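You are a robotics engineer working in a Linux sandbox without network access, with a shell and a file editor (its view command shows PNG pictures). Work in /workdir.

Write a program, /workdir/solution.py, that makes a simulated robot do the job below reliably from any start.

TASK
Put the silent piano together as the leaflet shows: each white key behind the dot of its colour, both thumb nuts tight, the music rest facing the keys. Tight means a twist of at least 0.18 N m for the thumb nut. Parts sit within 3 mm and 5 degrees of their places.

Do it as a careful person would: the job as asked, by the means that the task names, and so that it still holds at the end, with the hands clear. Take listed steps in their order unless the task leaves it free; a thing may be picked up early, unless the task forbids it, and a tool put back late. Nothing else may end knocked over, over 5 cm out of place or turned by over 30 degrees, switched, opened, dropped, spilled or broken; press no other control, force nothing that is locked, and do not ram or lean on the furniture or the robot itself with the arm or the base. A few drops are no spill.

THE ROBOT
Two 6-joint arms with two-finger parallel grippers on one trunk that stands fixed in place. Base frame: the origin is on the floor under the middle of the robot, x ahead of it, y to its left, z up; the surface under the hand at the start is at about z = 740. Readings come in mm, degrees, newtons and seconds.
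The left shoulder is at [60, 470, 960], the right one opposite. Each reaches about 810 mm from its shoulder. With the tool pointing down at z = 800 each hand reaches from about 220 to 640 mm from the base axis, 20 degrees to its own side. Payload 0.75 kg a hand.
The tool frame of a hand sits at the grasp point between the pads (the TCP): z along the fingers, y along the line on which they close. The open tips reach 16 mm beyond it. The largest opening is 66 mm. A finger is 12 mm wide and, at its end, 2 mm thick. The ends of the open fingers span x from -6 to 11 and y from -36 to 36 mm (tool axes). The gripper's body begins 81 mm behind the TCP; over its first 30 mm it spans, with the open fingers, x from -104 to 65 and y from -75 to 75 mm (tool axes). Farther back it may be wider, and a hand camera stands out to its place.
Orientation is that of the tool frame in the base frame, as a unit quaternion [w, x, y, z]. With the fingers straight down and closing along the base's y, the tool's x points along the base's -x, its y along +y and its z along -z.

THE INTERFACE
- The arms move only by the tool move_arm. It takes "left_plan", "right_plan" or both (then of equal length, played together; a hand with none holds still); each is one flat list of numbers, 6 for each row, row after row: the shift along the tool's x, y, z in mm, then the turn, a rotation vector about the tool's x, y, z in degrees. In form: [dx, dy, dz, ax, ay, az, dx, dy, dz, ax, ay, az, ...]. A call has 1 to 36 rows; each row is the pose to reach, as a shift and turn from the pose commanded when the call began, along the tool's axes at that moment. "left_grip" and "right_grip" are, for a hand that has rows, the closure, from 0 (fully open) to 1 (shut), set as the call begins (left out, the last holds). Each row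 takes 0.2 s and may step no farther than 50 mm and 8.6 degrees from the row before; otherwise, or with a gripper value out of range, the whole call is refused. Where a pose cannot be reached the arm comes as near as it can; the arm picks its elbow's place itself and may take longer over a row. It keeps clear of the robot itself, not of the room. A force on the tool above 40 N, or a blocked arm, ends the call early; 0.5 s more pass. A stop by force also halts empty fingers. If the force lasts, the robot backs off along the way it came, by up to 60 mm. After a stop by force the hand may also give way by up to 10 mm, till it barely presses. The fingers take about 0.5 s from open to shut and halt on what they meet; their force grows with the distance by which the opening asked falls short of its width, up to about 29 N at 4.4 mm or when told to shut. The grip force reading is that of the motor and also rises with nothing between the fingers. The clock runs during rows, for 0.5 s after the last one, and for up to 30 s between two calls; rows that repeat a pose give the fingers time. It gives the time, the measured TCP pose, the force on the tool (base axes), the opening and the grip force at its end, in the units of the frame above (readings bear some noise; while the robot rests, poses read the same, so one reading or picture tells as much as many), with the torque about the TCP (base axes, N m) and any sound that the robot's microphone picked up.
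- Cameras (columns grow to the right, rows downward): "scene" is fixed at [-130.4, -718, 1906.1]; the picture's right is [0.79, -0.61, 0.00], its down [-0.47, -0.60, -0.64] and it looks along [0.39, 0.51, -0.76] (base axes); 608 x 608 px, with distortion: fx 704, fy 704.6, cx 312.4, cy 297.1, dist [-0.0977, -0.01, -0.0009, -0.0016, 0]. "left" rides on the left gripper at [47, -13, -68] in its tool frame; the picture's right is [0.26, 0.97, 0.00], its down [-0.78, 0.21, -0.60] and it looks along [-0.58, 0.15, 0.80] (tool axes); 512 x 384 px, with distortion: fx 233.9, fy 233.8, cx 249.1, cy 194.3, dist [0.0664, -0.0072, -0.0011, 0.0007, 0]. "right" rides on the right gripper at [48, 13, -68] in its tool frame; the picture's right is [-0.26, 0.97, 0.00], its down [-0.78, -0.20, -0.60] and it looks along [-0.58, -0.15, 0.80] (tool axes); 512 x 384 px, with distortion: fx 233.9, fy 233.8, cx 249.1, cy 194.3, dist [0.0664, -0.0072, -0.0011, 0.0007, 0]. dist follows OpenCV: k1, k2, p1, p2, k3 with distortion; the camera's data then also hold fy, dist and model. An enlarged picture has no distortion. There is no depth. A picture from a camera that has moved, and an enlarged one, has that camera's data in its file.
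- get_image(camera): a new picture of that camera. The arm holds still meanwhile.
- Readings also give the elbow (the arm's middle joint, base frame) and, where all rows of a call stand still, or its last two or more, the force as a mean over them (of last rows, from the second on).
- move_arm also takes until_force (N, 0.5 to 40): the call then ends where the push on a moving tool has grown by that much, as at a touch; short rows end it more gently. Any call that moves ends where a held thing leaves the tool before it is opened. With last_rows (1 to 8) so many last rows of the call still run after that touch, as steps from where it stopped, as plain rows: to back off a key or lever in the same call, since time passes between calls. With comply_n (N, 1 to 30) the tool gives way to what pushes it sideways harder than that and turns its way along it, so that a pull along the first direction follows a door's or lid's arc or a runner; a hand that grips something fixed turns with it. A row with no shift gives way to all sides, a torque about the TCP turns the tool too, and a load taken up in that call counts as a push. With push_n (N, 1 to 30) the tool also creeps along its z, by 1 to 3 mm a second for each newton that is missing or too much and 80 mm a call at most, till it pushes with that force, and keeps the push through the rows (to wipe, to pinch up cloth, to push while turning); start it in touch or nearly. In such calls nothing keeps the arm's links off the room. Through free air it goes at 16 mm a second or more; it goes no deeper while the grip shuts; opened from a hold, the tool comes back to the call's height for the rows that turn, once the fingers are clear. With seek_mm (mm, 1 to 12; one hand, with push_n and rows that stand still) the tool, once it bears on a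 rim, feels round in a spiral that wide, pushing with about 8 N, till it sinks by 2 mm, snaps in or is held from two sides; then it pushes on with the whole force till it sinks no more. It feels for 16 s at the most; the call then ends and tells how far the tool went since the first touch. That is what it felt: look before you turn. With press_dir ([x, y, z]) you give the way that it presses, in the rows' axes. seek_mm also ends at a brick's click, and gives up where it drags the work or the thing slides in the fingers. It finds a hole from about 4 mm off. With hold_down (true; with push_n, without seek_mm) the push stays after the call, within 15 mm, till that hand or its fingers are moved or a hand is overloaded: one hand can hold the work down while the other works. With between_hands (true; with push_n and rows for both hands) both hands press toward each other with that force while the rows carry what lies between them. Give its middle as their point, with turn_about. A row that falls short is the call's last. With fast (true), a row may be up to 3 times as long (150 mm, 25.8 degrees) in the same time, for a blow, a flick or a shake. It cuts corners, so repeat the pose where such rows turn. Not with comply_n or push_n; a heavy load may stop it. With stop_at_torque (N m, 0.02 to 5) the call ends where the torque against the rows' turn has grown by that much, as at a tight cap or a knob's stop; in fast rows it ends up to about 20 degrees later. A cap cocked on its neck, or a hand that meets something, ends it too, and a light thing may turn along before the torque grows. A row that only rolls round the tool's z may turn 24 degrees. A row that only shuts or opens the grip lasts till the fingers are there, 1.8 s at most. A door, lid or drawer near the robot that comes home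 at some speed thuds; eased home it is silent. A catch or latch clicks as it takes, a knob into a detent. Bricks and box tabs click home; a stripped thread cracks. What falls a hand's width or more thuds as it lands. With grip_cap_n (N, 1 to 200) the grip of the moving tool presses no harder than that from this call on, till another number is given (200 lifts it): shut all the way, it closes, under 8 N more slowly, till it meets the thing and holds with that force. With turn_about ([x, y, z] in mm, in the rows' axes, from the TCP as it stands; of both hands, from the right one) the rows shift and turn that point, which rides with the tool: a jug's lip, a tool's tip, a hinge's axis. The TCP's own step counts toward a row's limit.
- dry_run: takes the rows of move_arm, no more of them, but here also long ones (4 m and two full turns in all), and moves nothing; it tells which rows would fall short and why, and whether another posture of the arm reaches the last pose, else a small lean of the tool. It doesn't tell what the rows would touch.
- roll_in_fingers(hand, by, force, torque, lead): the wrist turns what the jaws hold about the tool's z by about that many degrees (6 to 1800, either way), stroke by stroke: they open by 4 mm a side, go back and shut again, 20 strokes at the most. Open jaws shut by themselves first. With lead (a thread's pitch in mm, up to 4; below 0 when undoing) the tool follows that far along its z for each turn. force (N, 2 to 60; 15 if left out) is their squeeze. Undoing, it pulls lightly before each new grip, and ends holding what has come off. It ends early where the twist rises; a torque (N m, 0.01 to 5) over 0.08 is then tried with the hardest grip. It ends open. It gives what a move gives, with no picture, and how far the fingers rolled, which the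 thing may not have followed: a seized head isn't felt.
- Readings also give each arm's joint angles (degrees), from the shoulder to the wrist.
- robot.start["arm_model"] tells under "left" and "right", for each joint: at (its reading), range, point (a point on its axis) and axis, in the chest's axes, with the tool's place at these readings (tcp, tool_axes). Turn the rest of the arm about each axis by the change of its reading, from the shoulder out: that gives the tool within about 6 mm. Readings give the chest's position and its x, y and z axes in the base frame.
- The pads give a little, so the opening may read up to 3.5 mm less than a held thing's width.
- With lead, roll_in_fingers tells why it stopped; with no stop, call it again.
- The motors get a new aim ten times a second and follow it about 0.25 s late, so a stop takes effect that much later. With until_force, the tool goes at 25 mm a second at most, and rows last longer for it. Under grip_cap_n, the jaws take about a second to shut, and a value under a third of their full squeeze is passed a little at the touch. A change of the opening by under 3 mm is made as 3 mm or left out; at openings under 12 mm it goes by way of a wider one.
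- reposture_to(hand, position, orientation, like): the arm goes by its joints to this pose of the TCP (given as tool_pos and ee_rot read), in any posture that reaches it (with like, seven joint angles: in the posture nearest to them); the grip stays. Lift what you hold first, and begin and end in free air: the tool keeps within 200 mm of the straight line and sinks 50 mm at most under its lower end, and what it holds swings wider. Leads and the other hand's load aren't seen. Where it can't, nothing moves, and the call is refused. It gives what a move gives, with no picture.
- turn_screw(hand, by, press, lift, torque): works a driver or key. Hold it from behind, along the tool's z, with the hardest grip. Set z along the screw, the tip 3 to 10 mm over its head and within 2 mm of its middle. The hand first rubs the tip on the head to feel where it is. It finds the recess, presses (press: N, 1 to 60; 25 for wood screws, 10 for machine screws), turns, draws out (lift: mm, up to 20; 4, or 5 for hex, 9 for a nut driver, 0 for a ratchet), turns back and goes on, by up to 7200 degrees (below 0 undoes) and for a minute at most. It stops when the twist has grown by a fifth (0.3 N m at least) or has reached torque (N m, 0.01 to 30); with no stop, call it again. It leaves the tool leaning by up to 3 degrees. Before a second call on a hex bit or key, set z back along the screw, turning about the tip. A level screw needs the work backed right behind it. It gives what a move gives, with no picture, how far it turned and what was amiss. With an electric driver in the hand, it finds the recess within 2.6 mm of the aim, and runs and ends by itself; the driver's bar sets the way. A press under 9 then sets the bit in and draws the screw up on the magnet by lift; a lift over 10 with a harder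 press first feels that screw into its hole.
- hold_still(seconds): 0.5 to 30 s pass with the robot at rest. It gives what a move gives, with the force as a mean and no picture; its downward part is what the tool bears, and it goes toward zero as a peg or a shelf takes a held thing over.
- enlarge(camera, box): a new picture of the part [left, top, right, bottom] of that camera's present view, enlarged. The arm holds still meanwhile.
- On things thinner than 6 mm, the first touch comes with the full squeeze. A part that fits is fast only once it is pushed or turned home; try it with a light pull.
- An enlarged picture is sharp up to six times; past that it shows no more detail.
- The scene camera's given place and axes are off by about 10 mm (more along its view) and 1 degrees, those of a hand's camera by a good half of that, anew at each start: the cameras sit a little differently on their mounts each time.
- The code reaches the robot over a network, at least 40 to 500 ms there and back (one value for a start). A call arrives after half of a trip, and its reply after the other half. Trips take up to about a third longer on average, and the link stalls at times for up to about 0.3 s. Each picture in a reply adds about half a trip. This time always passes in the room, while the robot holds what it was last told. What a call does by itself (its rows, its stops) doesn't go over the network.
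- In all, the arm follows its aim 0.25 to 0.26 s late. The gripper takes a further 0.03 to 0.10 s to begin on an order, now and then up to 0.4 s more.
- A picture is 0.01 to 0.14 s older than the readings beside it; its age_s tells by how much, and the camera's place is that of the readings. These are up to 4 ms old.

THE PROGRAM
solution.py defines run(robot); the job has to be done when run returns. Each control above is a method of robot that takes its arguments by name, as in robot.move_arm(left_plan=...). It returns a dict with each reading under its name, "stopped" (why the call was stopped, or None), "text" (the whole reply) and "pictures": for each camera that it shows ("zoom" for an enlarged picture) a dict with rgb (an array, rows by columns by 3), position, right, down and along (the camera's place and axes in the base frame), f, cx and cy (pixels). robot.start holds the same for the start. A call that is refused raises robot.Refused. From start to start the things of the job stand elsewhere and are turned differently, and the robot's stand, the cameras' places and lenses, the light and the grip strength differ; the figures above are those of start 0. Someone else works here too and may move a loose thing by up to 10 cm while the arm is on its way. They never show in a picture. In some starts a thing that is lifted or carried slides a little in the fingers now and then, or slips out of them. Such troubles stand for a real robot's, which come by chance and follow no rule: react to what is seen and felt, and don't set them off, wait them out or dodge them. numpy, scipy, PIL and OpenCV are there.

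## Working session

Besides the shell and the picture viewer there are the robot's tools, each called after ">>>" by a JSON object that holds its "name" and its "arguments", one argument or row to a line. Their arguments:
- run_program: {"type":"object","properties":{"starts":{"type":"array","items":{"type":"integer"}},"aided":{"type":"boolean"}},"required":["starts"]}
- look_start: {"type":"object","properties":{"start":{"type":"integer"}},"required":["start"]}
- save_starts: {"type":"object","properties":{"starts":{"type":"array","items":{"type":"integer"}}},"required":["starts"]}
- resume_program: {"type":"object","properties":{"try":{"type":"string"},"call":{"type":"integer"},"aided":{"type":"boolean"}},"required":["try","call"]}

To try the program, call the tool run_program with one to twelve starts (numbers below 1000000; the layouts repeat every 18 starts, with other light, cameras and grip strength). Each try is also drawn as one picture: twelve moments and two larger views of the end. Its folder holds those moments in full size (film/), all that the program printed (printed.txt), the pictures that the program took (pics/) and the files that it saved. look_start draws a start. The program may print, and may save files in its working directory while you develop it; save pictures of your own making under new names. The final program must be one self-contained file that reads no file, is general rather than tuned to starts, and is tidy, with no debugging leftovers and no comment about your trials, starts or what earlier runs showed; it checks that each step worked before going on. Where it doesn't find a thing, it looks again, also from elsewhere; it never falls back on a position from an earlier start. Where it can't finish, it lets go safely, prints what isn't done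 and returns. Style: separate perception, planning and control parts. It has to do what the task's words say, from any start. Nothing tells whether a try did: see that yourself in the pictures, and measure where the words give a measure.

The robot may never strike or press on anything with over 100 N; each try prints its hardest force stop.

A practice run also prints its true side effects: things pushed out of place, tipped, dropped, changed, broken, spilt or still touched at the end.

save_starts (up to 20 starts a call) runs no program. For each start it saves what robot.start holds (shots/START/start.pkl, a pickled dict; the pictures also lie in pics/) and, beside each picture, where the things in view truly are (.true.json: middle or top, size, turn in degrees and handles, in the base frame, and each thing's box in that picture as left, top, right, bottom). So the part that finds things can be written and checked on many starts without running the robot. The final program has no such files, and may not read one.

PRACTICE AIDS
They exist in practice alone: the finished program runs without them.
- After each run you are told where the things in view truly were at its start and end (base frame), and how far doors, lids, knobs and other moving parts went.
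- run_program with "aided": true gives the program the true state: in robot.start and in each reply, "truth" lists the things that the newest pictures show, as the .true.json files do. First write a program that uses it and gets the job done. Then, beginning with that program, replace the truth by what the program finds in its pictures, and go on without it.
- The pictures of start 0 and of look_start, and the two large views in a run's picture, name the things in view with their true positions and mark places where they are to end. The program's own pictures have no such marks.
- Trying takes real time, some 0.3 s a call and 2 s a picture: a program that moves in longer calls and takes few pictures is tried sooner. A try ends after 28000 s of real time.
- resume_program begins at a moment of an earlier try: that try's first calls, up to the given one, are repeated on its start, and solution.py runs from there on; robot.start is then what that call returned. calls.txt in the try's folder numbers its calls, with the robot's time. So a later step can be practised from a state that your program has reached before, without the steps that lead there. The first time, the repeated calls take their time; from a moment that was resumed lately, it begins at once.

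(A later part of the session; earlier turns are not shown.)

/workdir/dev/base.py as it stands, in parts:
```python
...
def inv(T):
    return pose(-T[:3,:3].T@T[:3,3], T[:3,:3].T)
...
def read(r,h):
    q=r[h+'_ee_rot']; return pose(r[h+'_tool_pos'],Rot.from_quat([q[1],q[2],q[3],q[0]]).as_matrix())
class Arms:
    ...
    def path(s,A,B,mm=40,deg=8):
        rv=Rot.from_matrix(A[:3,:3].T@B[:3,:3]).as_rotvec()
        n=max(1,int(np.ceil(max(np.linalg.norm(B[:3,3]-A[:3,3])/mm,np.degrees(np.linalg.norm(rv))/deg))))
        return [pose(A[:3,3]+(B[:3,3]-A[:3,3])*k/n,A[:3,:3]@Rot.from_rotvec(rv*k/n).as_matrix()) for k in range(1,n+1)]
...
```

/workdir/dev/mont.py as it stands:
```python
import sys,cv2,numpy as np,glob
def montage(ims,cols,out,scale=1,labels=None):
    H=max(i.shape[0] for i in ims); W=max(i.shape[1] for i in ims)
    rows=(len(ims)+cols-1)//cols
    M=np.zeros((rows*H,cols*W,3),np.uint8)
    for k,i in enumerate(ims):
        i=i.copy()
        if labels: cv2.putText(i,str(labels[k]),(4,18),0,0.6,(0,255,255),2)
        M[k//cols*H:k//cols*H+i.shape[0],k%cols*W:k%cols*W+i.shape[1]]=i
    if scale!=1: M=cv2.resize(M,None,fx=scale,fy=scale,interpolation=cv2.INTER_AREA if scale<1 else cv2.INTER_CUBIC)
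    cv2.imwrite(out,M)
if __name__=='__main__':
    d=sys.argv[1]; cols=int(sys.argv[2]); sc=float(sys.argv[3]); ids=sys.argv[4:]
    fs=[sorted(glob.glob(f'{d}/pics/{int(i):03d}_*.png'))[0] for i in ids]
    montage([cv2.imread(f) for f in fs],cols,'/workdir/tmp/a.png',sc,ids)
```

```bash
mkdir -p /workdir/src; cd /workdir; cat > src/a_geometry.py <<'EOF'
import cv2
import numpy as np
from scipy.optimize import least_squares, linear_sum_assignment
from scipy.spatial.transform import Rotation

HANDS = ("left", "right")
UP = np.array([0.0, 0.0, 1.0])


# ======================================================================
# Geometry.  Lengths are in mm; poses are 4 x 4 matrices.
# ======================================================================

def pose(position=(0, 0, 0), rotation=None):
    T = np.eye(4)
    T[:3, 3] = position
    if rotation is not None:
        T[:3, :3] = rotation
    return T


def turn(axis, degrees):
    """The pose that turns about the x, y or z axis."""
    c, s = np.cos(np.radians(degrees)), np.sin(np.radians(degrees))
    i, j = {"x": (1, 2), "y": (2, 0), "z": (0, 1)}[axis]
    T = np.eye(4)
    T[i, i], T[i, j], T[j, i], T[j, j] = c, -s, s, c
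    return T


def shift(x=0.0, y=0.0, z=0.0):
    return pose((x, y, z))


def inverse(T):
    return pose(-T[:3, :3].T @ T[:3, 3], T[:3, :3].T)


def apply(T, points):
    return np.asarray(points, float) @ T[:3, :3].T + T[:3, 3]


def from_vector(v):
    """The pose of a shift (mm) and a rotation vector (degrees)."""
    return pose(v[:3], Rotation.from_rotvec(np.radians(v[3:])).as_matrix())


def to_vector(T):
    return np.r_[T[:3, 3], np.degrees(Rotation.from_matrix(T[:3, :3]).as_rotvec())]


def between(A, B, fraction):
    """The pose that far along the straight way from A to B."""
    return A @ from_vector(to_vector(inverse(A) @ B) * fraction)


def gap(A, B):
    """Distance (mm) and angle (degrees) between two poses."""
    v = to_vector(inverse(A) @ B)
    return np.linalg.norm(v[:3]), np.linalg.norm(v[3:])


def yaw_of(T):
    return np.degrees(np.arctan2(T[1, 0], T[0, 0]))


def lean_of(T):
    return np.degrees(np.arccos(np.clip(T[2, 2], -1, 1)))


def wrap(degrees):
    return (degrees + 180.0) % 360.0 - 180.0


def unit(v):
    return v / np.maximum(np.linalg.norm(v, axis=-1, keepdims=True), 1e-9)


def orthonormal(R):
    u, _, vt = np.linalg.svd(R)
    return u @ vt
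EOF
cat > src/c_fit.py <<'EOF'


# ======================================================================
# Perception: pictures, and fitting the parts' edges to them
# ======================================================================

class Picture:
    """An undistorted picture; `pose` takes camera axes to the base frame."""

    def __init__(self, data, camera_pose, blind=None):
        self.rgb = np.asarray(data["rgb"], np.float32)
        self.smooth = cv2.GaussianBlur(self.rgb, (0, 0), 0.8)
        self.f = float(data["f"])
        self.centre = np.array([data["cx"], data["cy"]], float)
        self.pose = camera_pose
        self.height, self.width = self.rgb.shape[:2]
        self.blind = np.zeros(self.rgb.shape[:2], bool) if blind is None else blind

    def project(self, points):
        """Pixels of points given in the camera's axes."""
        return points[..., :2] / np.maximum(points[..., 2:], 1e-3) * self.f + self.centre

    def rays(self, pixels):
        flat = (pixels - self.centre) / self.f
        return np.concatenate([flat, np.ones_like(flat[..., :1])], axis=-1)

    def shows(self, pixels, border=2):
        u, v = np.round(pixels[..., 0]), np.round(pixels[..., 1])
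        inside = (u >= border) & (v >= border) & (u < self.width - border) & (v < self.height - border)
        u = np.clip(u, 0, self.width - 1).astype(int)
        v = np.clip(v, 0, self.height - 1).astype(int)
        return inside & ~self.blind[v, u]

    def sample(self, pixels, image=None):
        pixels = pixels.astype(np.float32)
        image = self.smooth if image is None else image
        return cv2.remap(image, pixels[..., 0], pixels[..., 1], cv2.INTER_LINEAR,
                         borderMode=cv2.BORDER_REPLICATE)


def cast(bodies, origin, directions):
    """First hit of rays on (shape, pose) bodies: depth, material, upward part of the normal, body."""
    count = len(directions)
    depth = np.full(count, np.inf)
    material = np.full(count, TABLE)
    upward = np.ones(count)
    owner = np.full(count, -1)
    for index, (shape, T) in enumerate(bodies):
        o, d = apply(inverse(T), origin), directions @ T[:3, :3]
        near, far = _slabs(o - shape.middle, d, shape.extent)
        rays = np.nonzero((near.max(1) < far.min(1)) & (far.min(1) > 0) & (near.max(1) < depth))[0]
        d = d[rays]
        for solid in shape.solids if len(rays) else ():
            so, sd = apply(solid.from_part, o), d @ solid.frame[:3, :3]
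            near, far = _slabs(so, sd, solid.half)
            if solid.round:
                a = np.maximum((sd[:, :2] ** 2).sum(1), 1e-12)
                b = sd[:, :2] @ so[:2]
                root = np.sqrt(np.maximum(b * b - a * (so[:2] @ so[:2] - solid.half[0] ** 2), 0))
                near[:, 0] = near[:, 1] = (-b - root) / a
                far[:, 0] = far[:, 1] = (-b + root) / a
            enter = near.max(1)
            hit = (enter < far.min(1)) & (enter > 0) & (enter < depth[rays])
            if hit.any():
                face = near[hit].argmax(1)
                rise = (T[2, :3] @ solid.frame[:3, :3])[face] * -np.sign(sd[hit][np.arange(len(face)), face])
                which = rays[hit]
                depth[which], material[which] = enter[hit], solid.material
                upward[which], owner[which] = rise, index
    return depth, material, upward, owner


def _slabs(origin, directions, half):
    safe = np.where(np.abs(directions) < 1e-9, 1e-9, directions)
    a, b = (-half - origin) / safe, (half - origin) / safe
    return np.minimum(a, b), np.maximum(a, b)


def tone(rgb):
    """Colour as two log ratios and a log brightness, each scaled by how much it tells."""
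    logs = np.log(np.maximum(rgb, 0) + 10.0)
    r, g, b = logs[..., 0], logs[..., 1], logs[..., 2]
    return np.stack([(r - b) * 0.8, (2 * g - r - b) * 0.7, (r + g + b) * 0.2], axis=-1)


def shaded(material, upward):
    return COLOURS[material] * (0.58 + 0.42 * np.clip(upward, 0, 1))[..., None]


class Edges:
    """The points of one body's edges that a picture should show, with the colours on both sides."""

    def __init__(self, picture, bodies, index):
        shape, T = bodies[index]
        to_camera = inverse(picture.pose) @ T
        points = apply(to_camera, shape.points)
        pixels = picture.project(points)
        along = picture.project(points + 0.05 * shape.tangents @ to_camera[:3, :3].T) - pixels
        normals = unit(along[:, ::-1] * [1, -1])
        scale = picture.f / np.maximum(points[:, 2], 1.0)
        keep = (points[:, 2] > 20) & picture.shows(pixels + 3 * normals) & picture.shows(pixels - 3 * normals)
        keep &= (np.linalg.norm(along, axis=1) > 0.02 * scale) & (shape.sizes * scale > 3.5)
        ids = np.nonzero(keep)[0]
        offsets = np.array([-2.5, -0.4, 0.4, 2.5])
        probes = pixels[ids, None] + offsets[:, None] * normals[ids, None]
        rays = picture.rays(probes).reshape(-1, 3) @ picture.pose[:3, :3].T
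        depth, material, upward, owner = (a.reshape(-1, 4) for a in cast(bodies, picture.pose[:3, 3], rays))
        ahead = points[ids, 2, None] - depth[:, 1:3]
        slack = 0.5 + 3.0 / scale[ids, None]
        seen = (ahead < slack).all(1) & ((np.abs(ahead) < slack) & (owner[:, 1:3] == index)).any(1)
        colours = shaded(material, upward)
        tones = tone(colours)
        plain = np.maximum(np.linalg.norm(tones[:, 0] - tones[:, 1], axis=1),
                           np.linalg.norm(tones[:, 2] - tones[:, 3], axis=1)) < 0.05
        clear = np.linalg.norm(tones[:, 1] - tones[:, 2], axis=1) > 0.2
        good = seen & plain & clear & (material[:, 1:3] != UNKNOWN).all(1)
        self.picture, self.shape, self.ids = picture, shape, ids[good]
        self.points, self.normals = shape.points[self.ids], normals[self.ids]
        self.colours = colours[good][:, 1:3]
        self.targets = pixels[self.ids]
        self.found = np.zeros(len(self.ids), bool)

    def search(self, to_camera, reach):
        """Find each point's edge within `reach` pixels of where the pose puts it."""
        if not len(self.ids):
            return
        picture, side = self.picture, 4
        pixels = picture.project(apply(to_camera, self.points))
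        steps = np.arange(-round(2 * reach) - side, round(2 * reach) + side + 1) * 0.5
        probes = pixels[:, None] + steps[:, None] * self.normals[:, None]
        profile = picture.sample(probes)
        tones, wanted = tone(profile), tone(self.colours)
        before, after = tones[:, :-2 * side], tones[:, 2 * side:]
        step = wanted[:, 1] - wanted[:, 0]
        change = after - before
        amount = (change * step[:, None]).sum(2) / (step ** 2).sum(1)[:, None]
        likeness = (unit(change) * unit(step)[:, None]).sum(2)
        odd = np.minimum(np.linalg.norm(before - wanted[:, :1], axis=2), 1.0) \
            + np.minimum(np.linalg.norm(after - wanted[:, 1:], axis=2), 1.0)
        slope = ((profile[:, side + 1:-side + 1] - profile[:, side - 1:-side - 1])
                 * unit(self.colours[:, 1] - self.colours[:, 0])[:, None]).sum(2)
        peak = np.zeros_like(slope, bool)
        peak[:, 1:-1] = (slope[:, 1:-1] >= slope[:, :-2]) & (slope[:, 1:-1] > slope[:, 2:]) & (slope[:, 1:-1] > 1.5)
        visible = picture.shows(probes, 1)
        usable = peak & (amount > 0.3) & (likeness > 0.6) & visible[:, :-2 * side] & visible[:, 2 * side:]
        score = np.minimum(amount, 1.0) - 0.7 * odd - 0.4 * np.abs(steps[side:-side]) / reach
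        best = np.clip(np.where(usable, score, -9).argmax(1), 1, slope.shape[1] - 2)
        rows = np.arange(len(best))
        a, b, c = slope[rows, best - 1], slope[rows, best], slope[rows, best + 1]
        offset = steps[best + side] + 0.25 * (a - c) / np.minimum(a - 2 * b + c, -1e-6)
        self.found = usable[rows, best]
        self.targets = pixels + np.where(self.found, offset, 0)[:, None] * self.normals

    def misses(self, to_camera):
        """How far (pixels) each found edge lies from where the pose puts it."""
        pixels = self.picture.project(apply(to_camera, self.points[self.found]))
        return ((pixels - self.targets[self.found]) * self.normals[self.found]).sum(1)
EOF
cat > dev/model0.py <<'EOF'
(TABLE, IVORY, WOOD, EBONY, WALNUT, FELT, BRASS, STEEL, LEAD, HOLE, UNKNOWN, DOT) = range(12)
COLOURS = np.array([(88,114,140),(222,221,212),(190,158,100),(48,48,48),(112,80,58),(165,60,64),(190,150,50),(190,190,185),(135,138,140),(45,32,18),(100,100,100),
  (180,60,60),(215,130,65),(215,190,65),(75,140,80),(60,140,145),(55,95,165),(115,80,150),(215,150,175)],np.float32)
class Solid:
    def __init__(s,frame,half,material,round_,edges):
        s.frame=frame; s.from_part=inverse(frame); s.half=np.array(half,float); s.material=material; s.round=round_; s.edges=edges
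def box(x,y,z,material,edges=True,frame=np.eye(4)):
    lo,hi=np.array([x,y,z],float).T
    return Solid(frame@pose((lo+hi)/2),np.abs(hi-lo)/2,material,False,edges)
def post(x,y,z,d,material,edges=True):
    return Solid(shift(x,y,(z[0]+z[1])/2),(d/2,d/2,(z[1]-z[0])/2),material,True,edges)
def disc(x,y,z,d,material): return post(x,y,(z-.5,z+.05),d,material)
class Shape:
    def __init__(s,solids,like=None):
        s.solids=solids
        if like is None:
            s.samples=[]
            for k,so in enumerate(solids):
                U,Tn=[],[]
                if so.edges and so.round:
                    n=max(12,int(so.half[0]*3)); a=np.arange(n)*2*np.pi/n
                    U=np.c_[np.cos(a),np.sin(a),np.ones(n)]; Tn=np.c_[-np.sin(a),np.cos(a),np.zeros(n)]
                elif so.edges:
                    for ax in range(3):
                        n=int(so.half[ax]*2/3.)
                        for t in (np.arange(1,n)/n*2-1 if n>1 else []):
                            for a in(-1,1):
                                for b in(-1,1):
                                    U.append(np.roll([t,a,b],ax)); Tn.append(np.eye(3)[ax])
                s.samples.append((np.array(U).reshape(-1,3),np.array(Tn).reshape(-1,3)))
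        else: s.samples=like.samples
        s.points=np.concatenate([apply(so.frame,U*so.half) for so,(U,Tn) in zip(solids,s.samples)])
        if like is not None: return
        s.tangents=np.concatenate([Tn@so.frame[:3,:3].T for so,(U,Tn) in zip(solids,s.samples)])
        s.sizes=np.concatenate([np.full(len(U),2*so.half[0] if so.round else 99) for so,(U,Tn) in zip(solids,s.samples)])
        s.owner=np.concatenate([np.full(len(U),k) for k,(U,Tn) in enumerate(s.samples)])
        c=np.concatenate([apply(so.frame,np.array([[i,j,k] for i in(-1,1) for j in(-1,1) for k in(-1,1)])*so.half) for so in solids])
        s.middle=(c.max(0)+c.min(0))/2; s.extent=(c.max(0)-c.min(0))/2
P0=dict(W=122,wi=95,yf=-140,yr=140,zb=10,ystep=22,zf=32,zc=43,yb=20,dy=74,tipb=38,tipr=38,tipd=1.6,zrail=22,bw=5,bw2=5,ry0=88,ry1=132,zback=22,fy0=-108,fy1=-90,zfelt=12,sy=-118,zs=19,ydot=-128.5,ddot=17,xs=108.5,ys=42,zst=65,dst=4.5,
 kf=-137,kr=108,kh=15,head=-89,ivory=-7,kw=12.9,hw=22.5,hd=5,l1=91,l2=102,ld=9,kdy=-118,kd=16,bf=-88,bt=26,bb=-5,bkw=11.5,btw=11.5,bsl=-83,
 rl=122,rw=14,rh=12,rhx=108.5,rhd=7.5,px=48,pz=23.5,pd=3,nd=24,nh=12,nhd=6.3,ml=72,my0=-14,my1=8,mh=10,mhy=-3,mhd=7,lean=12,mt=5,mby=3,mlen=85,py=0)
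PX=np.r_[-30.8-13.99*np.arange(4,-1,-1),-23.5+94/7*(np.arange(7)+.5),82.25]
WH=[0,2,4,5,7,9,11,12]
def build(name,P):
    class p: pass
    p.__dict__; [setattr(p,k,v) for k,v in P.items()]
    if name=='bed':
        S=[box((-p.W,p.W),(p.yf,p.yr),(0,p.zb),WALNUT)]
        for s in(-1,1):
            S+=[box((s*p.wi,s*p.W),(p.yf,p.ystep),(0,p.zf),WALNUT),box((s*p.wi,s*p.W),(p.ystep,p.yr),(0,p.zc),WALNUT),post(s*p.xs,p.ys,(p.zc,p.zst-1),6,STEEL,False),post(s*p.xs,p.ys,(p.zc,p.zst),p.dst,STEEL)]
        X=(-p.wi,p.wi)
        S+=[box(X,(p.yf,p.sy),(0,p.zs),WALNUT),box(X,(p.fy0,p.fy1),(p.zb,p.zfelt),FELT),box(X,(p.yb-p.bw,p.yb+p.bw2),(p.zb,p.zrail-1.5),WOOD,False),box(X,(p.yb-p.bw,p.yb+p.bw2),(p.zrail-1.5,p.zrail),FELT),
            box(X,(p.ry0,p.ry1),(p.zb,p.zback-1.5),WOOD,False),box(X,(p.ry0,p.ry1),(p.zback-1.5,p.zback),FELT)]
        S+=[disc((i-3.5)*23.5,p.ydot,p.zs,p.ddot,DOT+i) for i in range(8)]
        for y,z in((p.yb,p.tipb),(p.yb+p.dy,p.tipr)):
            for x in PX: S+=[post(x,y,(p.zrail,z-3),4,UNKNOWN,False),post(x,y,(z-3,z-.1),2.8,HOLE,False),post(x,y,(z-.1,z),p.tipd,BRASS)]
        return S
    if name=='rail':
        return [box((-p.rl,p.rl),(-p.rw,p.rw),(0,p.rh),WALNUT)]+[q for s in(-1,1) for q in(disc(s*p.rhx,0,p.rh,p.rhd,HOLE),post(s*p.px,p.py,(p.rh,p.pz-3),6,HOLE,False),post(s*p.px,p.py,(p.pz-3,p.pz-.1),4.5,HOLE,False),post(s*p.px,p.py,(p.pz-.1,p.pz),p.pd,BRASS))]
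    if name=='nut': return [post(0,0,(0,p.nh),p.nd,BRASS),disc(0,0,p.nh,p.nhd,HOLE)]
    if name=='rest':
        return [box((-p.ml,p.ml),(p.my0,p.my1),(0,p.mh),WOOD),box((-p.ml,p.ml),(0,p.mt),(0,p.mlen),WOOD,frame=shift(0,p.mby,p.mh)@turn('x',-p.lean))]+[disc(s*p.px,p.mhy,p.mh,p.mhd,HOLE) for s in(-1,1)]
    marks=[disc(0,0,p.kh,p.hd,HOLE),disc(0,p.dy,p.kh,p.hd,HOLE),disc(0,p.l1,p.kh,p.ld,LEAD),disc(0,p.l2,p.kh,p.ld,LEAD)]
    if name=='black':
        w=(-p.bkw/2,p.bkw/2)
        return [box(w,(p.bb,p.kr),(0,p.kh),WOOD),box(w,(p.bf,p.bb),(0,p.kh),EBONY),box((-p.btw/2,p.btw/2),(p.bsl,p.bb),(p.kh,p.bt),EBONY)]+marks
    i=name; hx=(i-3.5)*23.5-PX[WH[i]]; kw=P.get('kw%d'%(0 if i<3 else 1 if i<7 else 2)); w=(-kw/2,kw/2)
    return [box(w,(p.ivory,p.kr),(0,p.kh),WOOD),box(w,(p.head,p.ivory),(0,p.kh),IVORY),box((hx-p.hw/2,hx+p.hw/2),(p.kf,p.head),(0,p.kh),IVORY),disc(hx,p.kdy,p.kh,p.kd,DOT+i)]+marks
P0.update(kw0=13,kw1=12.4,kw2=22.5)
EOF
cat > dev/geo.py <<'EOF'
import sys,json,glob,pickle; sys.path.insert(0,'/workdir/dev')
exec(open('/workdir/src/a_geometry.py').read()); exec(open('/workdir/dev/model0.py').read()); exec(open('/workdir/src/c_fit.py').read())
from mont import montage
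np.set_printoptions(precision=2,suppress=True,linewidth=200)
def load(d,i):
    f=glob.glob(f'{d}/pics/{i:03d}_*.json')[0]; p=json.load(open(f)); p['rgb']=cv2.imread(f[:-4]+'png')[...,::-1]
    return p
def camT(p): return pose(p['position'],orthonormal(np.array([p['right'],p['down'],p['along']]).T))
def draw(pic,edges,Ts,sc=1):
    im=cv2.resize(pic.rgb.astype(np.uint8)[...,::-1],None,fx=sc,fy=sc,interpolation=cv2.INTER_CUBIC)
    for e,T in zip(edges,Ts):
        if not len(e.ids): continue
        uv=pic.project(apply(inverse(pic.pose)@T,e.points)); m=np.full(len(uv),9.); m[e.found]=np.abs(e.misses(inverse(pic.pose)@T))
        for q,mm,f in zip(uv,m,e.found): cv2.circle(im,tuple(np.round((q+.5)*sc-.5).astype(int).tolist()),1,(0,255,0) if mm<.7 else (0,255,255) if f else (0,0,255),-1)
    return im
EOF
cat > tmp/t4.py <<'EOF'
exec(open('/workdir/dev/geo.py').read())
Ts,m=pickle.load(open('tmp/ba.pkl','rb'))
bed=Shape(build('bed',P0)); ims=[]
for v,i in((0,6),(1,13),(2,19),(4,32)):
    pic=Picture(load('runs/004_start3',i),inverse(Ts[v]@shift(.1,-10,0)))
    e=Edges(pic,[(bed,np.eye(4))],0); e.search(inverse(pic.pose),6); ims.append(draw(pic,[e],[np.eye(4)],1.8))
montage(ims,2,'tmp/a.png')
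EOF
time python3 tmp/t4.py
```

```text
real	0m1.383s
user	0m1.319s
sys	0m0.114s
```

View /workdir/tmp/a.png

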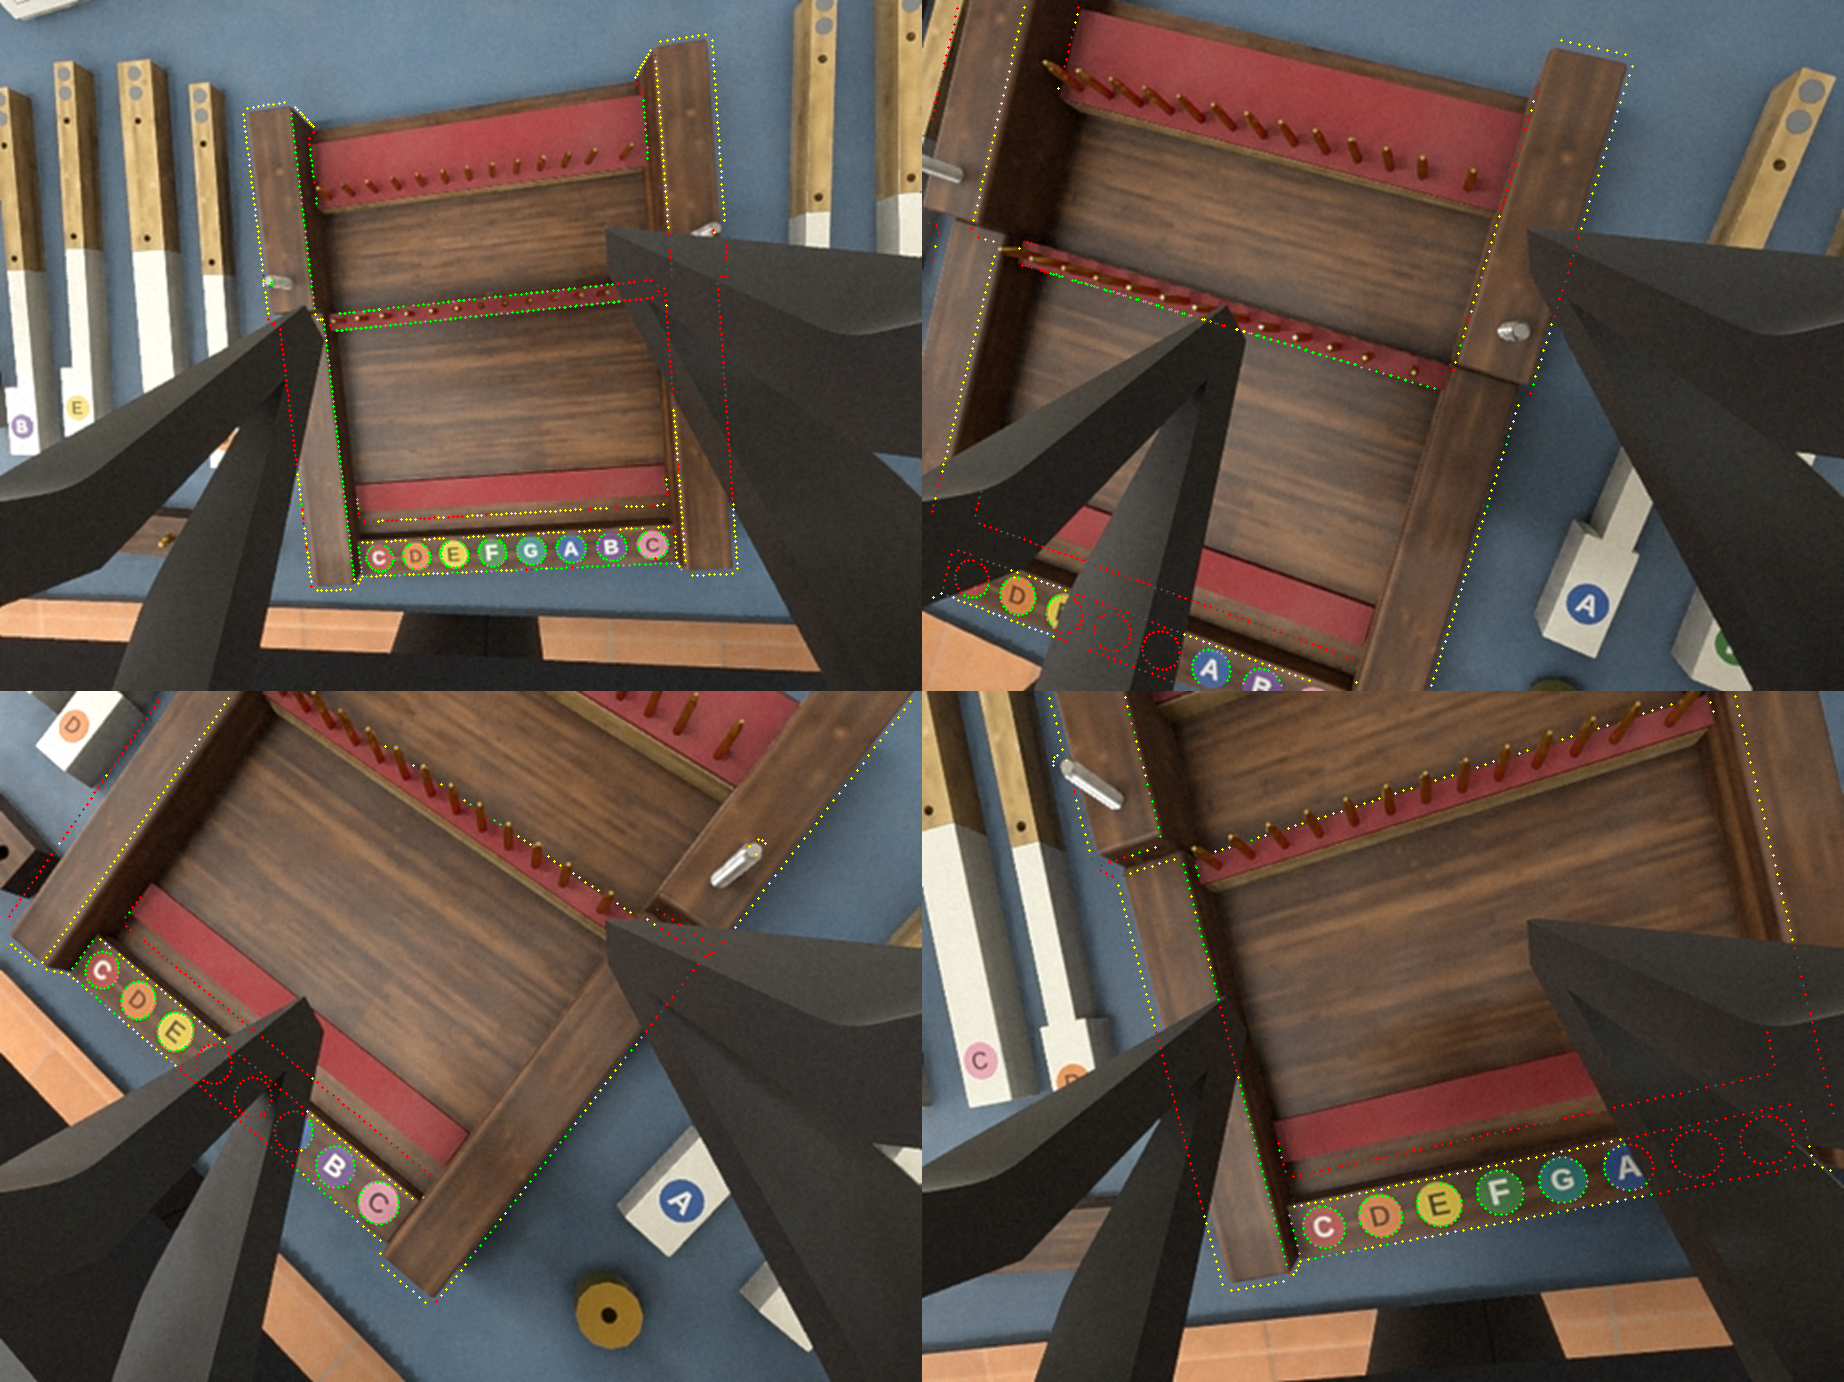

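```bash
cd /workdir; python3 - <<'EOF'
s=open('src/c_fit.py').read()
s=s.replace("""        plain = np.maximum(np.linalg.norm(tones[:, 0] - tones[:, 1], axis=1),
                           np.linalg.norm(tones[:, 2] - tones[:, 3], axis=1)) < 0.05
        clear = np.linalg.norm(tones[:, 1] - tones[:, 2], axis=1) > 0.2
        good = seen & plain & clear & (material[:, 1:3] != UNKNOWN).all(1)
""","""        steps = np.linalg.norm(np.diff(tones, axis=1), axis=2)
        plain = np.maximum(steps[:, 0], steps[:, 2]) < 0.45 * steps[:, 1]
        good = seen & plain & (steps[:, 1] > 0.2) & (material != UNKNOWN).all(1)
""")
open('src/c_fit.py','w').write(s)
EOF
cat >> dev/geo.py <<'EOF'
def joint(views,bodies,P,free,reach,fixed=(),prior=None,rounds=1,fs=0.5,verbose=True,pw=0.3):
    """views: list of lists of Pictures sharing a pose; bodies: list of [name,T]; planar body moves."""
    for _ in range(rounds):
        names=set(b[0] for b in bodies); shapes={n:Shape(build(n,P)) for n in names}
        sc=[(shapes[b[0]],b[1]) for b in bodies]; E=[]
        for v,ps in enumerate(views):
            for pic in ps:
                for i in range(len(bodies)):
                    e=Edges(pic,sc,i)
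                    if len(e.ids)>3: e.search(inverse(pic.pose)@sc[i][1],reach*max(1,pic.f/450)); E.append((v,i,e))
        nv,nb=len(views),len(bodies)
        # linearise
        cols=6*nv+3*nb+len(free); Js=[];rs=[]
        dsh={}
        for k in free:
            Q=dict(P); Q[k]+=.1; dsh[k]={n:Shape(build(n,Q),shapes[n]).points-shapes[n].points for n in names}
        for v,i,e in E:
            C=e.picture.pose; T=bodies[i][1]; r=e.misses(inverse(C)@T); J=np.zeros((len(r),cols))
            for k in range(6): J[:,6*v+k]=(e.misses(inverse(C@from_vector(np.eye(6)[k]*.01))@T)-r)/.01
            if i not in fixed:
                for j,k in enumerate((0,1,5)): J[:,6*nv+3*i+j]=(e.misses(inverse(C)@T@from_vector(np.eye(6)[k]*.01))-r)/.01
            p0=e.points
            for j,k in enumerate(free):
                d=dsh[k][bodies[i][0]][e.ids]
                if d.any(): e.points=p0+d; J[:,6*nv+3*nb+j]=(e.misses(inverse(C)@T)-r)/.1
            e.points=p0; Js.append(J); rs.append(r)
        J=np.concatenate(Js); r=np.concatenate(rs); x=np.zeros(cols)
        lam=np.r_[np.tile([.1,.1,.1,.5,.5,.5],nv),np.tile([.1,.1,.3],nb),np.full(len(free),pw)]**2
        for s in np.geomspace(max(reach/2,fs),fs,10):
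            w=1/(1+((r+J@x)/s)**2)**1.5; H=J.T@(J*w[:,None])+np.diag(lam); x=-np.linalg.solve(H,J.T@(w*r))
        for v,ps in enumerate(views):
            C=ps[0].pose@from_vector(x[6*v:6*v+6])
            for pic in ps: pic.pose=C
        for i,b in enumerate(bodies): d=x[6*nv+3*i:][:3]; b[1]=b[1]@shift(d[0],d[1])@turn('z',d[2])
        for j,k in enumerate(free): P[k]+=x[6*nv+3*nb+j]
        sd=np.sqrt(np.diag(np.linalg.inv(H)))[6*nv+3*nb:]
    if verbose: print(len(r),'of',sum(len(e.ids) for _,_,e in E),'med',np.median(np.abs(r+J@x)).round(3),' '.join('%s=%.2f(%.1f)'%(k,P[k],s) for k,s in zip(free,sd)))
    return E
def show(E,bodies,pics,cols,sc):
    montage([draw(p,[e for v,i,e in E if e.picture is p],[bodies[i][1] for v,i,e in E if e.picture is p],sc) for p in pics],cols,'/workdir/tmp/a.png')
EOF
cat > tmp/t5.py <<'EOF'
exec(open('/workdir/dev/geo.py').read())
Ts,m=pickle.load(open('tmp/ba.pkl','rb'))
views=[]
for v,i in((0,6),(1,13),(2,19),(4,32)):
    views.append([Picture(load('runs/004_start3',i+k),inverse(Ts[v]@shift(.1,-10,0))) for k in range(5)])
P=dict(P0); P.update(fy0=-101,fy1=-84,zc=40,zf=29)
bodies=[['bed',np.eye(4)]]
free='W wi yf yr zb ystep zf zc dy tipr tipd zrail bw bw2 ry0 ry1 zback fy0 fy1 zfelt sy zs ydot ddot xs ys zst dst'.split()
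for reach in (6,4,2.5,2): E=joint(views,bodies,P,free,reach,fixed=[0],rounds=2)
show(E,bodies,[views[0][0],views[1][2],views[2][2],views[2][3],views[3][1],views[3][0]],3,1.2)
pickle.dump(P,open('tmp/P.pkl','wb'))
EOF
time python3 tmp/t5.py
```

```text
5373 of 7172 med 0.256 W=121.44(0.1) wi=95.90(0.1) yf=-139.20(0.1) yr=139.86(0.1) zb=8.61(0.2) ystep=26.62(0.1) zf=27.84(0.1) zc=40.03(0.1) dy=74.01(0.1) tipr=38.45(0.2) tipd=1.23(0.0) zrail=20.33(0.2) bw=4.91(0.1) bw2=5.22(0.1) ry0=88.26(0.1) ry1=127.11(0.9) zback=20.45(0.2) fy0=-101.49(0.1) fy1=-83.55(0.1) zfelt=11.14(0.3) sy=-117.11(0.1) zs=17.67(0.2) ydot=-128.30(0.1) ddot=17.04(0.0) xs=109.19(0.5) ys=42.94(0.5) zst=61.61(0.6) dst=4.08(0.2)
5709 of 7422 med 0.257 W=121.46(0.1) wi=95.91(0.1) yf=-139.16(0.1) yr=139.93(0.1) zb=8.64(0.2) ystep=26.69(0.1) zf=27.68(0.1) zc=39.99(0.1) dy=74.02(0.1) tipr=38.53(0.1) tipd=1.24(0.0) zrail=20.33(0.2) bw=4.88(0.1) bw2=5.25(0.1) ry0=88.24(0.1) ry1=126.36(0.1) zback=20.63(0.2) fy0=-101.42(0.1) fy1=-83.50(0.1) zfelt=11.16(0.3) sy=-117.08(0.1) zs=17.56(0.2) ydot=-128.26(0.1) ddot=17.04(0.0) xs=109.75(0.6) ys=43.55(0.7) zst=60.82(0.8) dst=4.12(0.2)
5678 of 7422 med 0.253 W=121.45(0.1) wi=95.92(0.1) yf=-139.18(0.1) yr=139.90(0.1) zb=8.65(0.2) ystep=26.61(0.1) zf=27.72(0.1) zc=39.99(0.1) dy=74.01(0.1) tipr=38.51(0.1) tipd=1.24(0.0) zrail=20.34(0.2) bw=4.89(0.1) bw2=5.24(0.1) ry0=88.23(0.1) ry1=126.34(0.1) zback=20.62(0.2) fy0=-101.43(0.1) fy1=-83.51(0.1) zfelt=11.17(0.3) sy=-117.08(0.1) zs=17.60(0.2) ydot=-128.27(0.1) ddot=17.04(0.0) xs=109.63(0.6) ys=43.42(0.6) zst=60.97(0.8) dst=4.11(0.2)
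5611 of 7423 med 0.247 W=121.49(0.1) wi=95.90(0.1) yf=-139.18(0.1) yr=139.98(0.1) zb=8.58(0.2) ystep=26.68(0.1) zf=27.62(0.1) zc=39.94(0.1) dy=74.03(0.1) tipr=38.55(0.1) tipd=1.24(0.0) zrail=20.30(0.2) bw=4.87(0.1) bw2=5.26(0.1) ry0=88.24(0.1) ry1=126.36(0.1) zback=20.65(0.2) fy0=-101.43(0.1) fy1=-83.52(0.1) zfelt=11.14(0.3) sy=-117.09(0.1) zs=17.57(0.2) ydot=-128.27(0.1) ddot=17.04(0.0) xs=109.82(0.6) ys=43.66(0.7) zst=60.68(0.8) dst=4.12(0.2)
real	0m9.756s
user	0m10.648s
sys	0m0.164s
```

View /workdir/tmp/a.png

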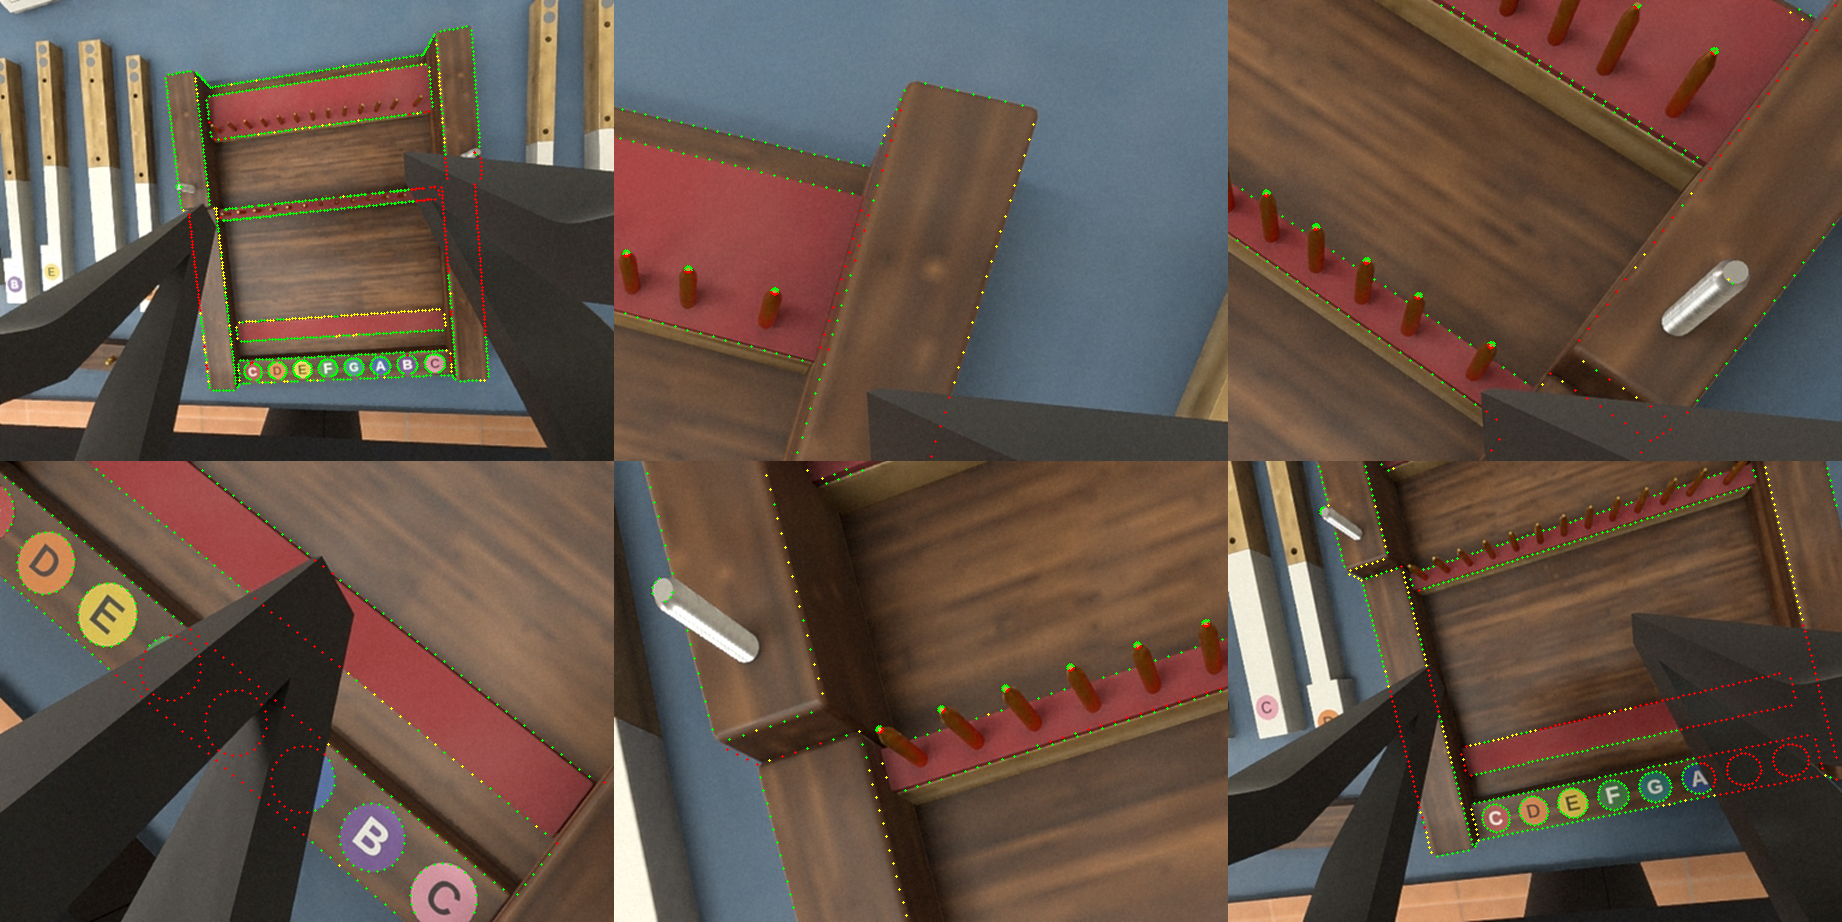

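```bash
cd /workdir; python3 - <<'EOF'
s=open('src/c_fit.py').read()
s=s.replace("""        self.picture, self.shape, self.ids = picture, shape, ids[good]
        self.points, self.normals = shape.points[self.ids], normals[self.ids]
""","""        across = unit(np.cross(shape.tangents[ids], shape.points[ids] - inverse(to_camera)[:3, 3]))
        jut = (shape.corners[ids] * across).sum(1)
        good &= (np.abs(jut) >= 1) | (shape.bevels[ids] < 0.7)
        inset = across * (np.sign(jut) * np.maximum(np.abs(jut) - 1, 0) * shape.bevels[ids])[:, None]
        self.picture, self.shape, self.ids = picture, shape, ids[good]
        self.points, self.normals = shape.points[self.ids] - inset[good], normals[self.ids]
        self.inset = inset[good]
""")
open('src/c_fit.py','w').write(s)
s=open('dev/model0.py').read()
s=s.replace("s.round=round_; s.edges=edges","s.round=round_; s.edges=edges; s.bevel=0")
s=s.replace("        if like is not None: return\n","""        s.bevels=np.concatenate([np.full(len(U),so.bevel) for so,(U,Tn) in zip(solids,s.samples)])
        if like is not None: return
        s.corners=np.concatenate([(U*(1-np.abs(Tn)))@so.frame[:3,:3].T for so,(U,Tn) in zip(solids,s.samples)])
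""")
s=s.replace("def build(name,P):","""def build(name,P):
    S=build0(name,P)
    for so in S:
        if not so.round and so.material!=FELT: so.bevel=P['bv_'+(name if name in('bed','rail','rest') else 'key')]
    return S
def build0(name,P):""")
s+="\nP0.update(bv_bed=1.5,bv_rail=1,bv_rest=1,bv_key=.4)\n"
open('dev/model0.py','w').write(s)
s=open('dev/geo.py').read()
s=s.replace("""                d=dsh[k][bodies[i][0]][e.ids]
""","""                d=dsh[k][bodies[i][0]][e.ids]
                if k.startswith('bv_') and (k[3:]==bodies[i][0] or k=='bv_key' and bodies[i][0] not in('bed','rail','rest','nut')): d=-e.inset*.1/P[k]
""")
open('dev/geo.py','w').write(s)
EOF
cat > tmp/t6.py <<'EOF'
exec(open('/workdir/dev/geo.py').read())
Ts,m=pickle.load(open('tmp/ba.pkl','rb'))
P=dict(P0); P.update(pickle.load(open('tmp/P.pkl','rb')))
for k in 'zb zf zc tipb tipr zrail zback zfelt zs zst'.split(): P[k]+=3.5
P.update(W=122,wi=95.5)
B=shift(365,-41,740)@turn('z',-86)
views=[]
for v,i in((0,6),(1,13),(2,19),(4,32)):
    views.append([Picture(load('runs/004_start3',i+k),B@inverse(Ts[v]@shift(.1,-10,-3.5))) for k in range(5)])
E0=inverse(camT(load('runs/004_start3',13)))@views[1][0].pose; print(to_vector(E0))
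truth={t['name']+str(k):t for k,t in enumerate(json.load(open('shots/3/pics/000_scene.true.json'))['things'])}
bodies=[['bed',B]]
names='red orange yellow green teal blue purple pink'.split()
for t in truth.values():
    n=t['name'].split()[0]; T=shift(t['centre'][0],t['centre'][1],740)@turn('z',t['yaw'])
    if n in names: i=names.index(n); bodies.append([i,T@shift(-((i-3.5)*23.5-PX[WH[i]]),14.5)])
    elif n=='black': bodies.append(['black',T@shift(0,-10)])
    elif n=='music': bodies.append(['rest',T])
    elif t['name']=='key rail': bodies.append(['rail',T])
print([b[0] for b in bodies])
def coarse(pic,bodies,P,n=60):
    # best of several restarts of the camera pose
    shapes={k:Shape(build(k,P)) for k in set(b[0] for b in bodies)}; sc=[(shapes[b[0]],b[1]) for b in bodies]
    Es=[Edges(pic,sc,i) for i in range(len(sc))]; rng=np.random.default_rng(0)
    Pw=np.concatenate([apply(sc[i][1],e.points) for i,e in enumerate(Es)]); N=np.concatenate([e.normals for e in Es]); W=tone(np.concatenate([e.colours for e in Es]))
    C=pic.pose
    for blur,sd in((6,8),(3,3),(1.5,1.2)):
        im=cv2.GaussianBlur(pic.rgb,(0,0),blur*.6); d=unit(W[:,1]-W[:,0])
        def score(C):
            uv=pic.project(apply(inverse(C),Pw)); t=tone(pic.sample(np.stack([uv-N*blur,uv+N*blur],1),im)); return (np.clip(((t[:,1]-t[:,0])*d).sum(1),-.3,.6)*pic.shows(uv)).sum()
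        best=score(C)
        for k in range(500):
            x=rng.normal(size=6)*sd*np.array([1,1,.6,.2,.2,.25])*rng.random(); C2=C@shift(0,0,200)@from_vector(x)@shift(0,0,-200); s=score(C2)
            if s>best: best,C=s,C2
    return C
groups=[('runs/004_start3',range(i,i+5)) for i in(39,45,52)]+[('runs/005_start3',g) for g in([28,29],[33,34,35],[40,41,42],[47,48,49],[54,55,56],[63,64,65],[69,70,71],[76,77,79],[84,85,86])]
for d,g in groups:
    ps=[Picture(load(d,i),camT(load(d,i))@(E0 if i<60 else np.eye(4))) for i in g]
    C=coarse(ps[0],bodies,P); print(d,g,to_vector(inverse(camT(load(d,g[0])))@C))
    for p in ps: p.pose=C
    views.append(ps)
E=joint(views,bodies,P,[],6,fixed=[0],rounds=2)
show(E,bodies,[v[0] for v in views[4:]],4,.9)
pickle.dump((views,bodies,P),open('tmp/J.pkl','wb'))
EOF
time python3 tmp/t6.py
```

```text
[-11.28  -0.76   0.59   1.21   2.34  -2.59]
['bed', 0, 'black', 1, 'black', 2, 3, 'black', 4, 'black', 5, 'black', 6, 7, 'rail', 'rest']
runs/004_start3 range(39, 44) [-8.91 -4.99  1.81  0.96  2.12 -2.74]
runs/004_start3 range(45, 50) [-14.97  -4.15  -1.16   0.62   2.73  -3.04]
runs/004_start3 range(52, 57) [-16.36  -3.35  -2.03   1.53   2.43  -2.77]
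runs/005_start3 [28, 29] [-25.05 -13.76  -5.94  -0.51   7.93  -3.38]
runs/005_start3 [33, 34, 35] [  5.98 -16.15  -1.16  -1.03   3.29  -2.23]
runs/005_start3 [40, 41, 42] [ 39.31 -14.15 -26.31  -1.9   -6.84  -1.64]
runs/005_start3 [47, 48, 49] [ -6.25 -10.52  -9.83   1.61   0.14  -1.31]
runs/005_start3 [54, 55, 56] [22.96  3.75 10.93  4.22 -4.01  0.23]
runs/005_start3 [63, 64, 65] [ 1.47 -2.79  8.65 -1.16 -1.3   0.14]
runs/005_start3 [69, 70, 71] [-1.64  1.57  9.64  0.17 -0.73  0.46]
runs/005_start3 [76, 77, 79] [-1.14  2.08  9.09  0.39 -0.86  0.71]
runs/005_start3 [84, 85, 86] [-1.51  2.61 12.13  0.19 -0.41  0.67]
22373 of 34315 med 0.41 
real	0m19.882s
user	0m19.388s
sys	0m1.235s
```

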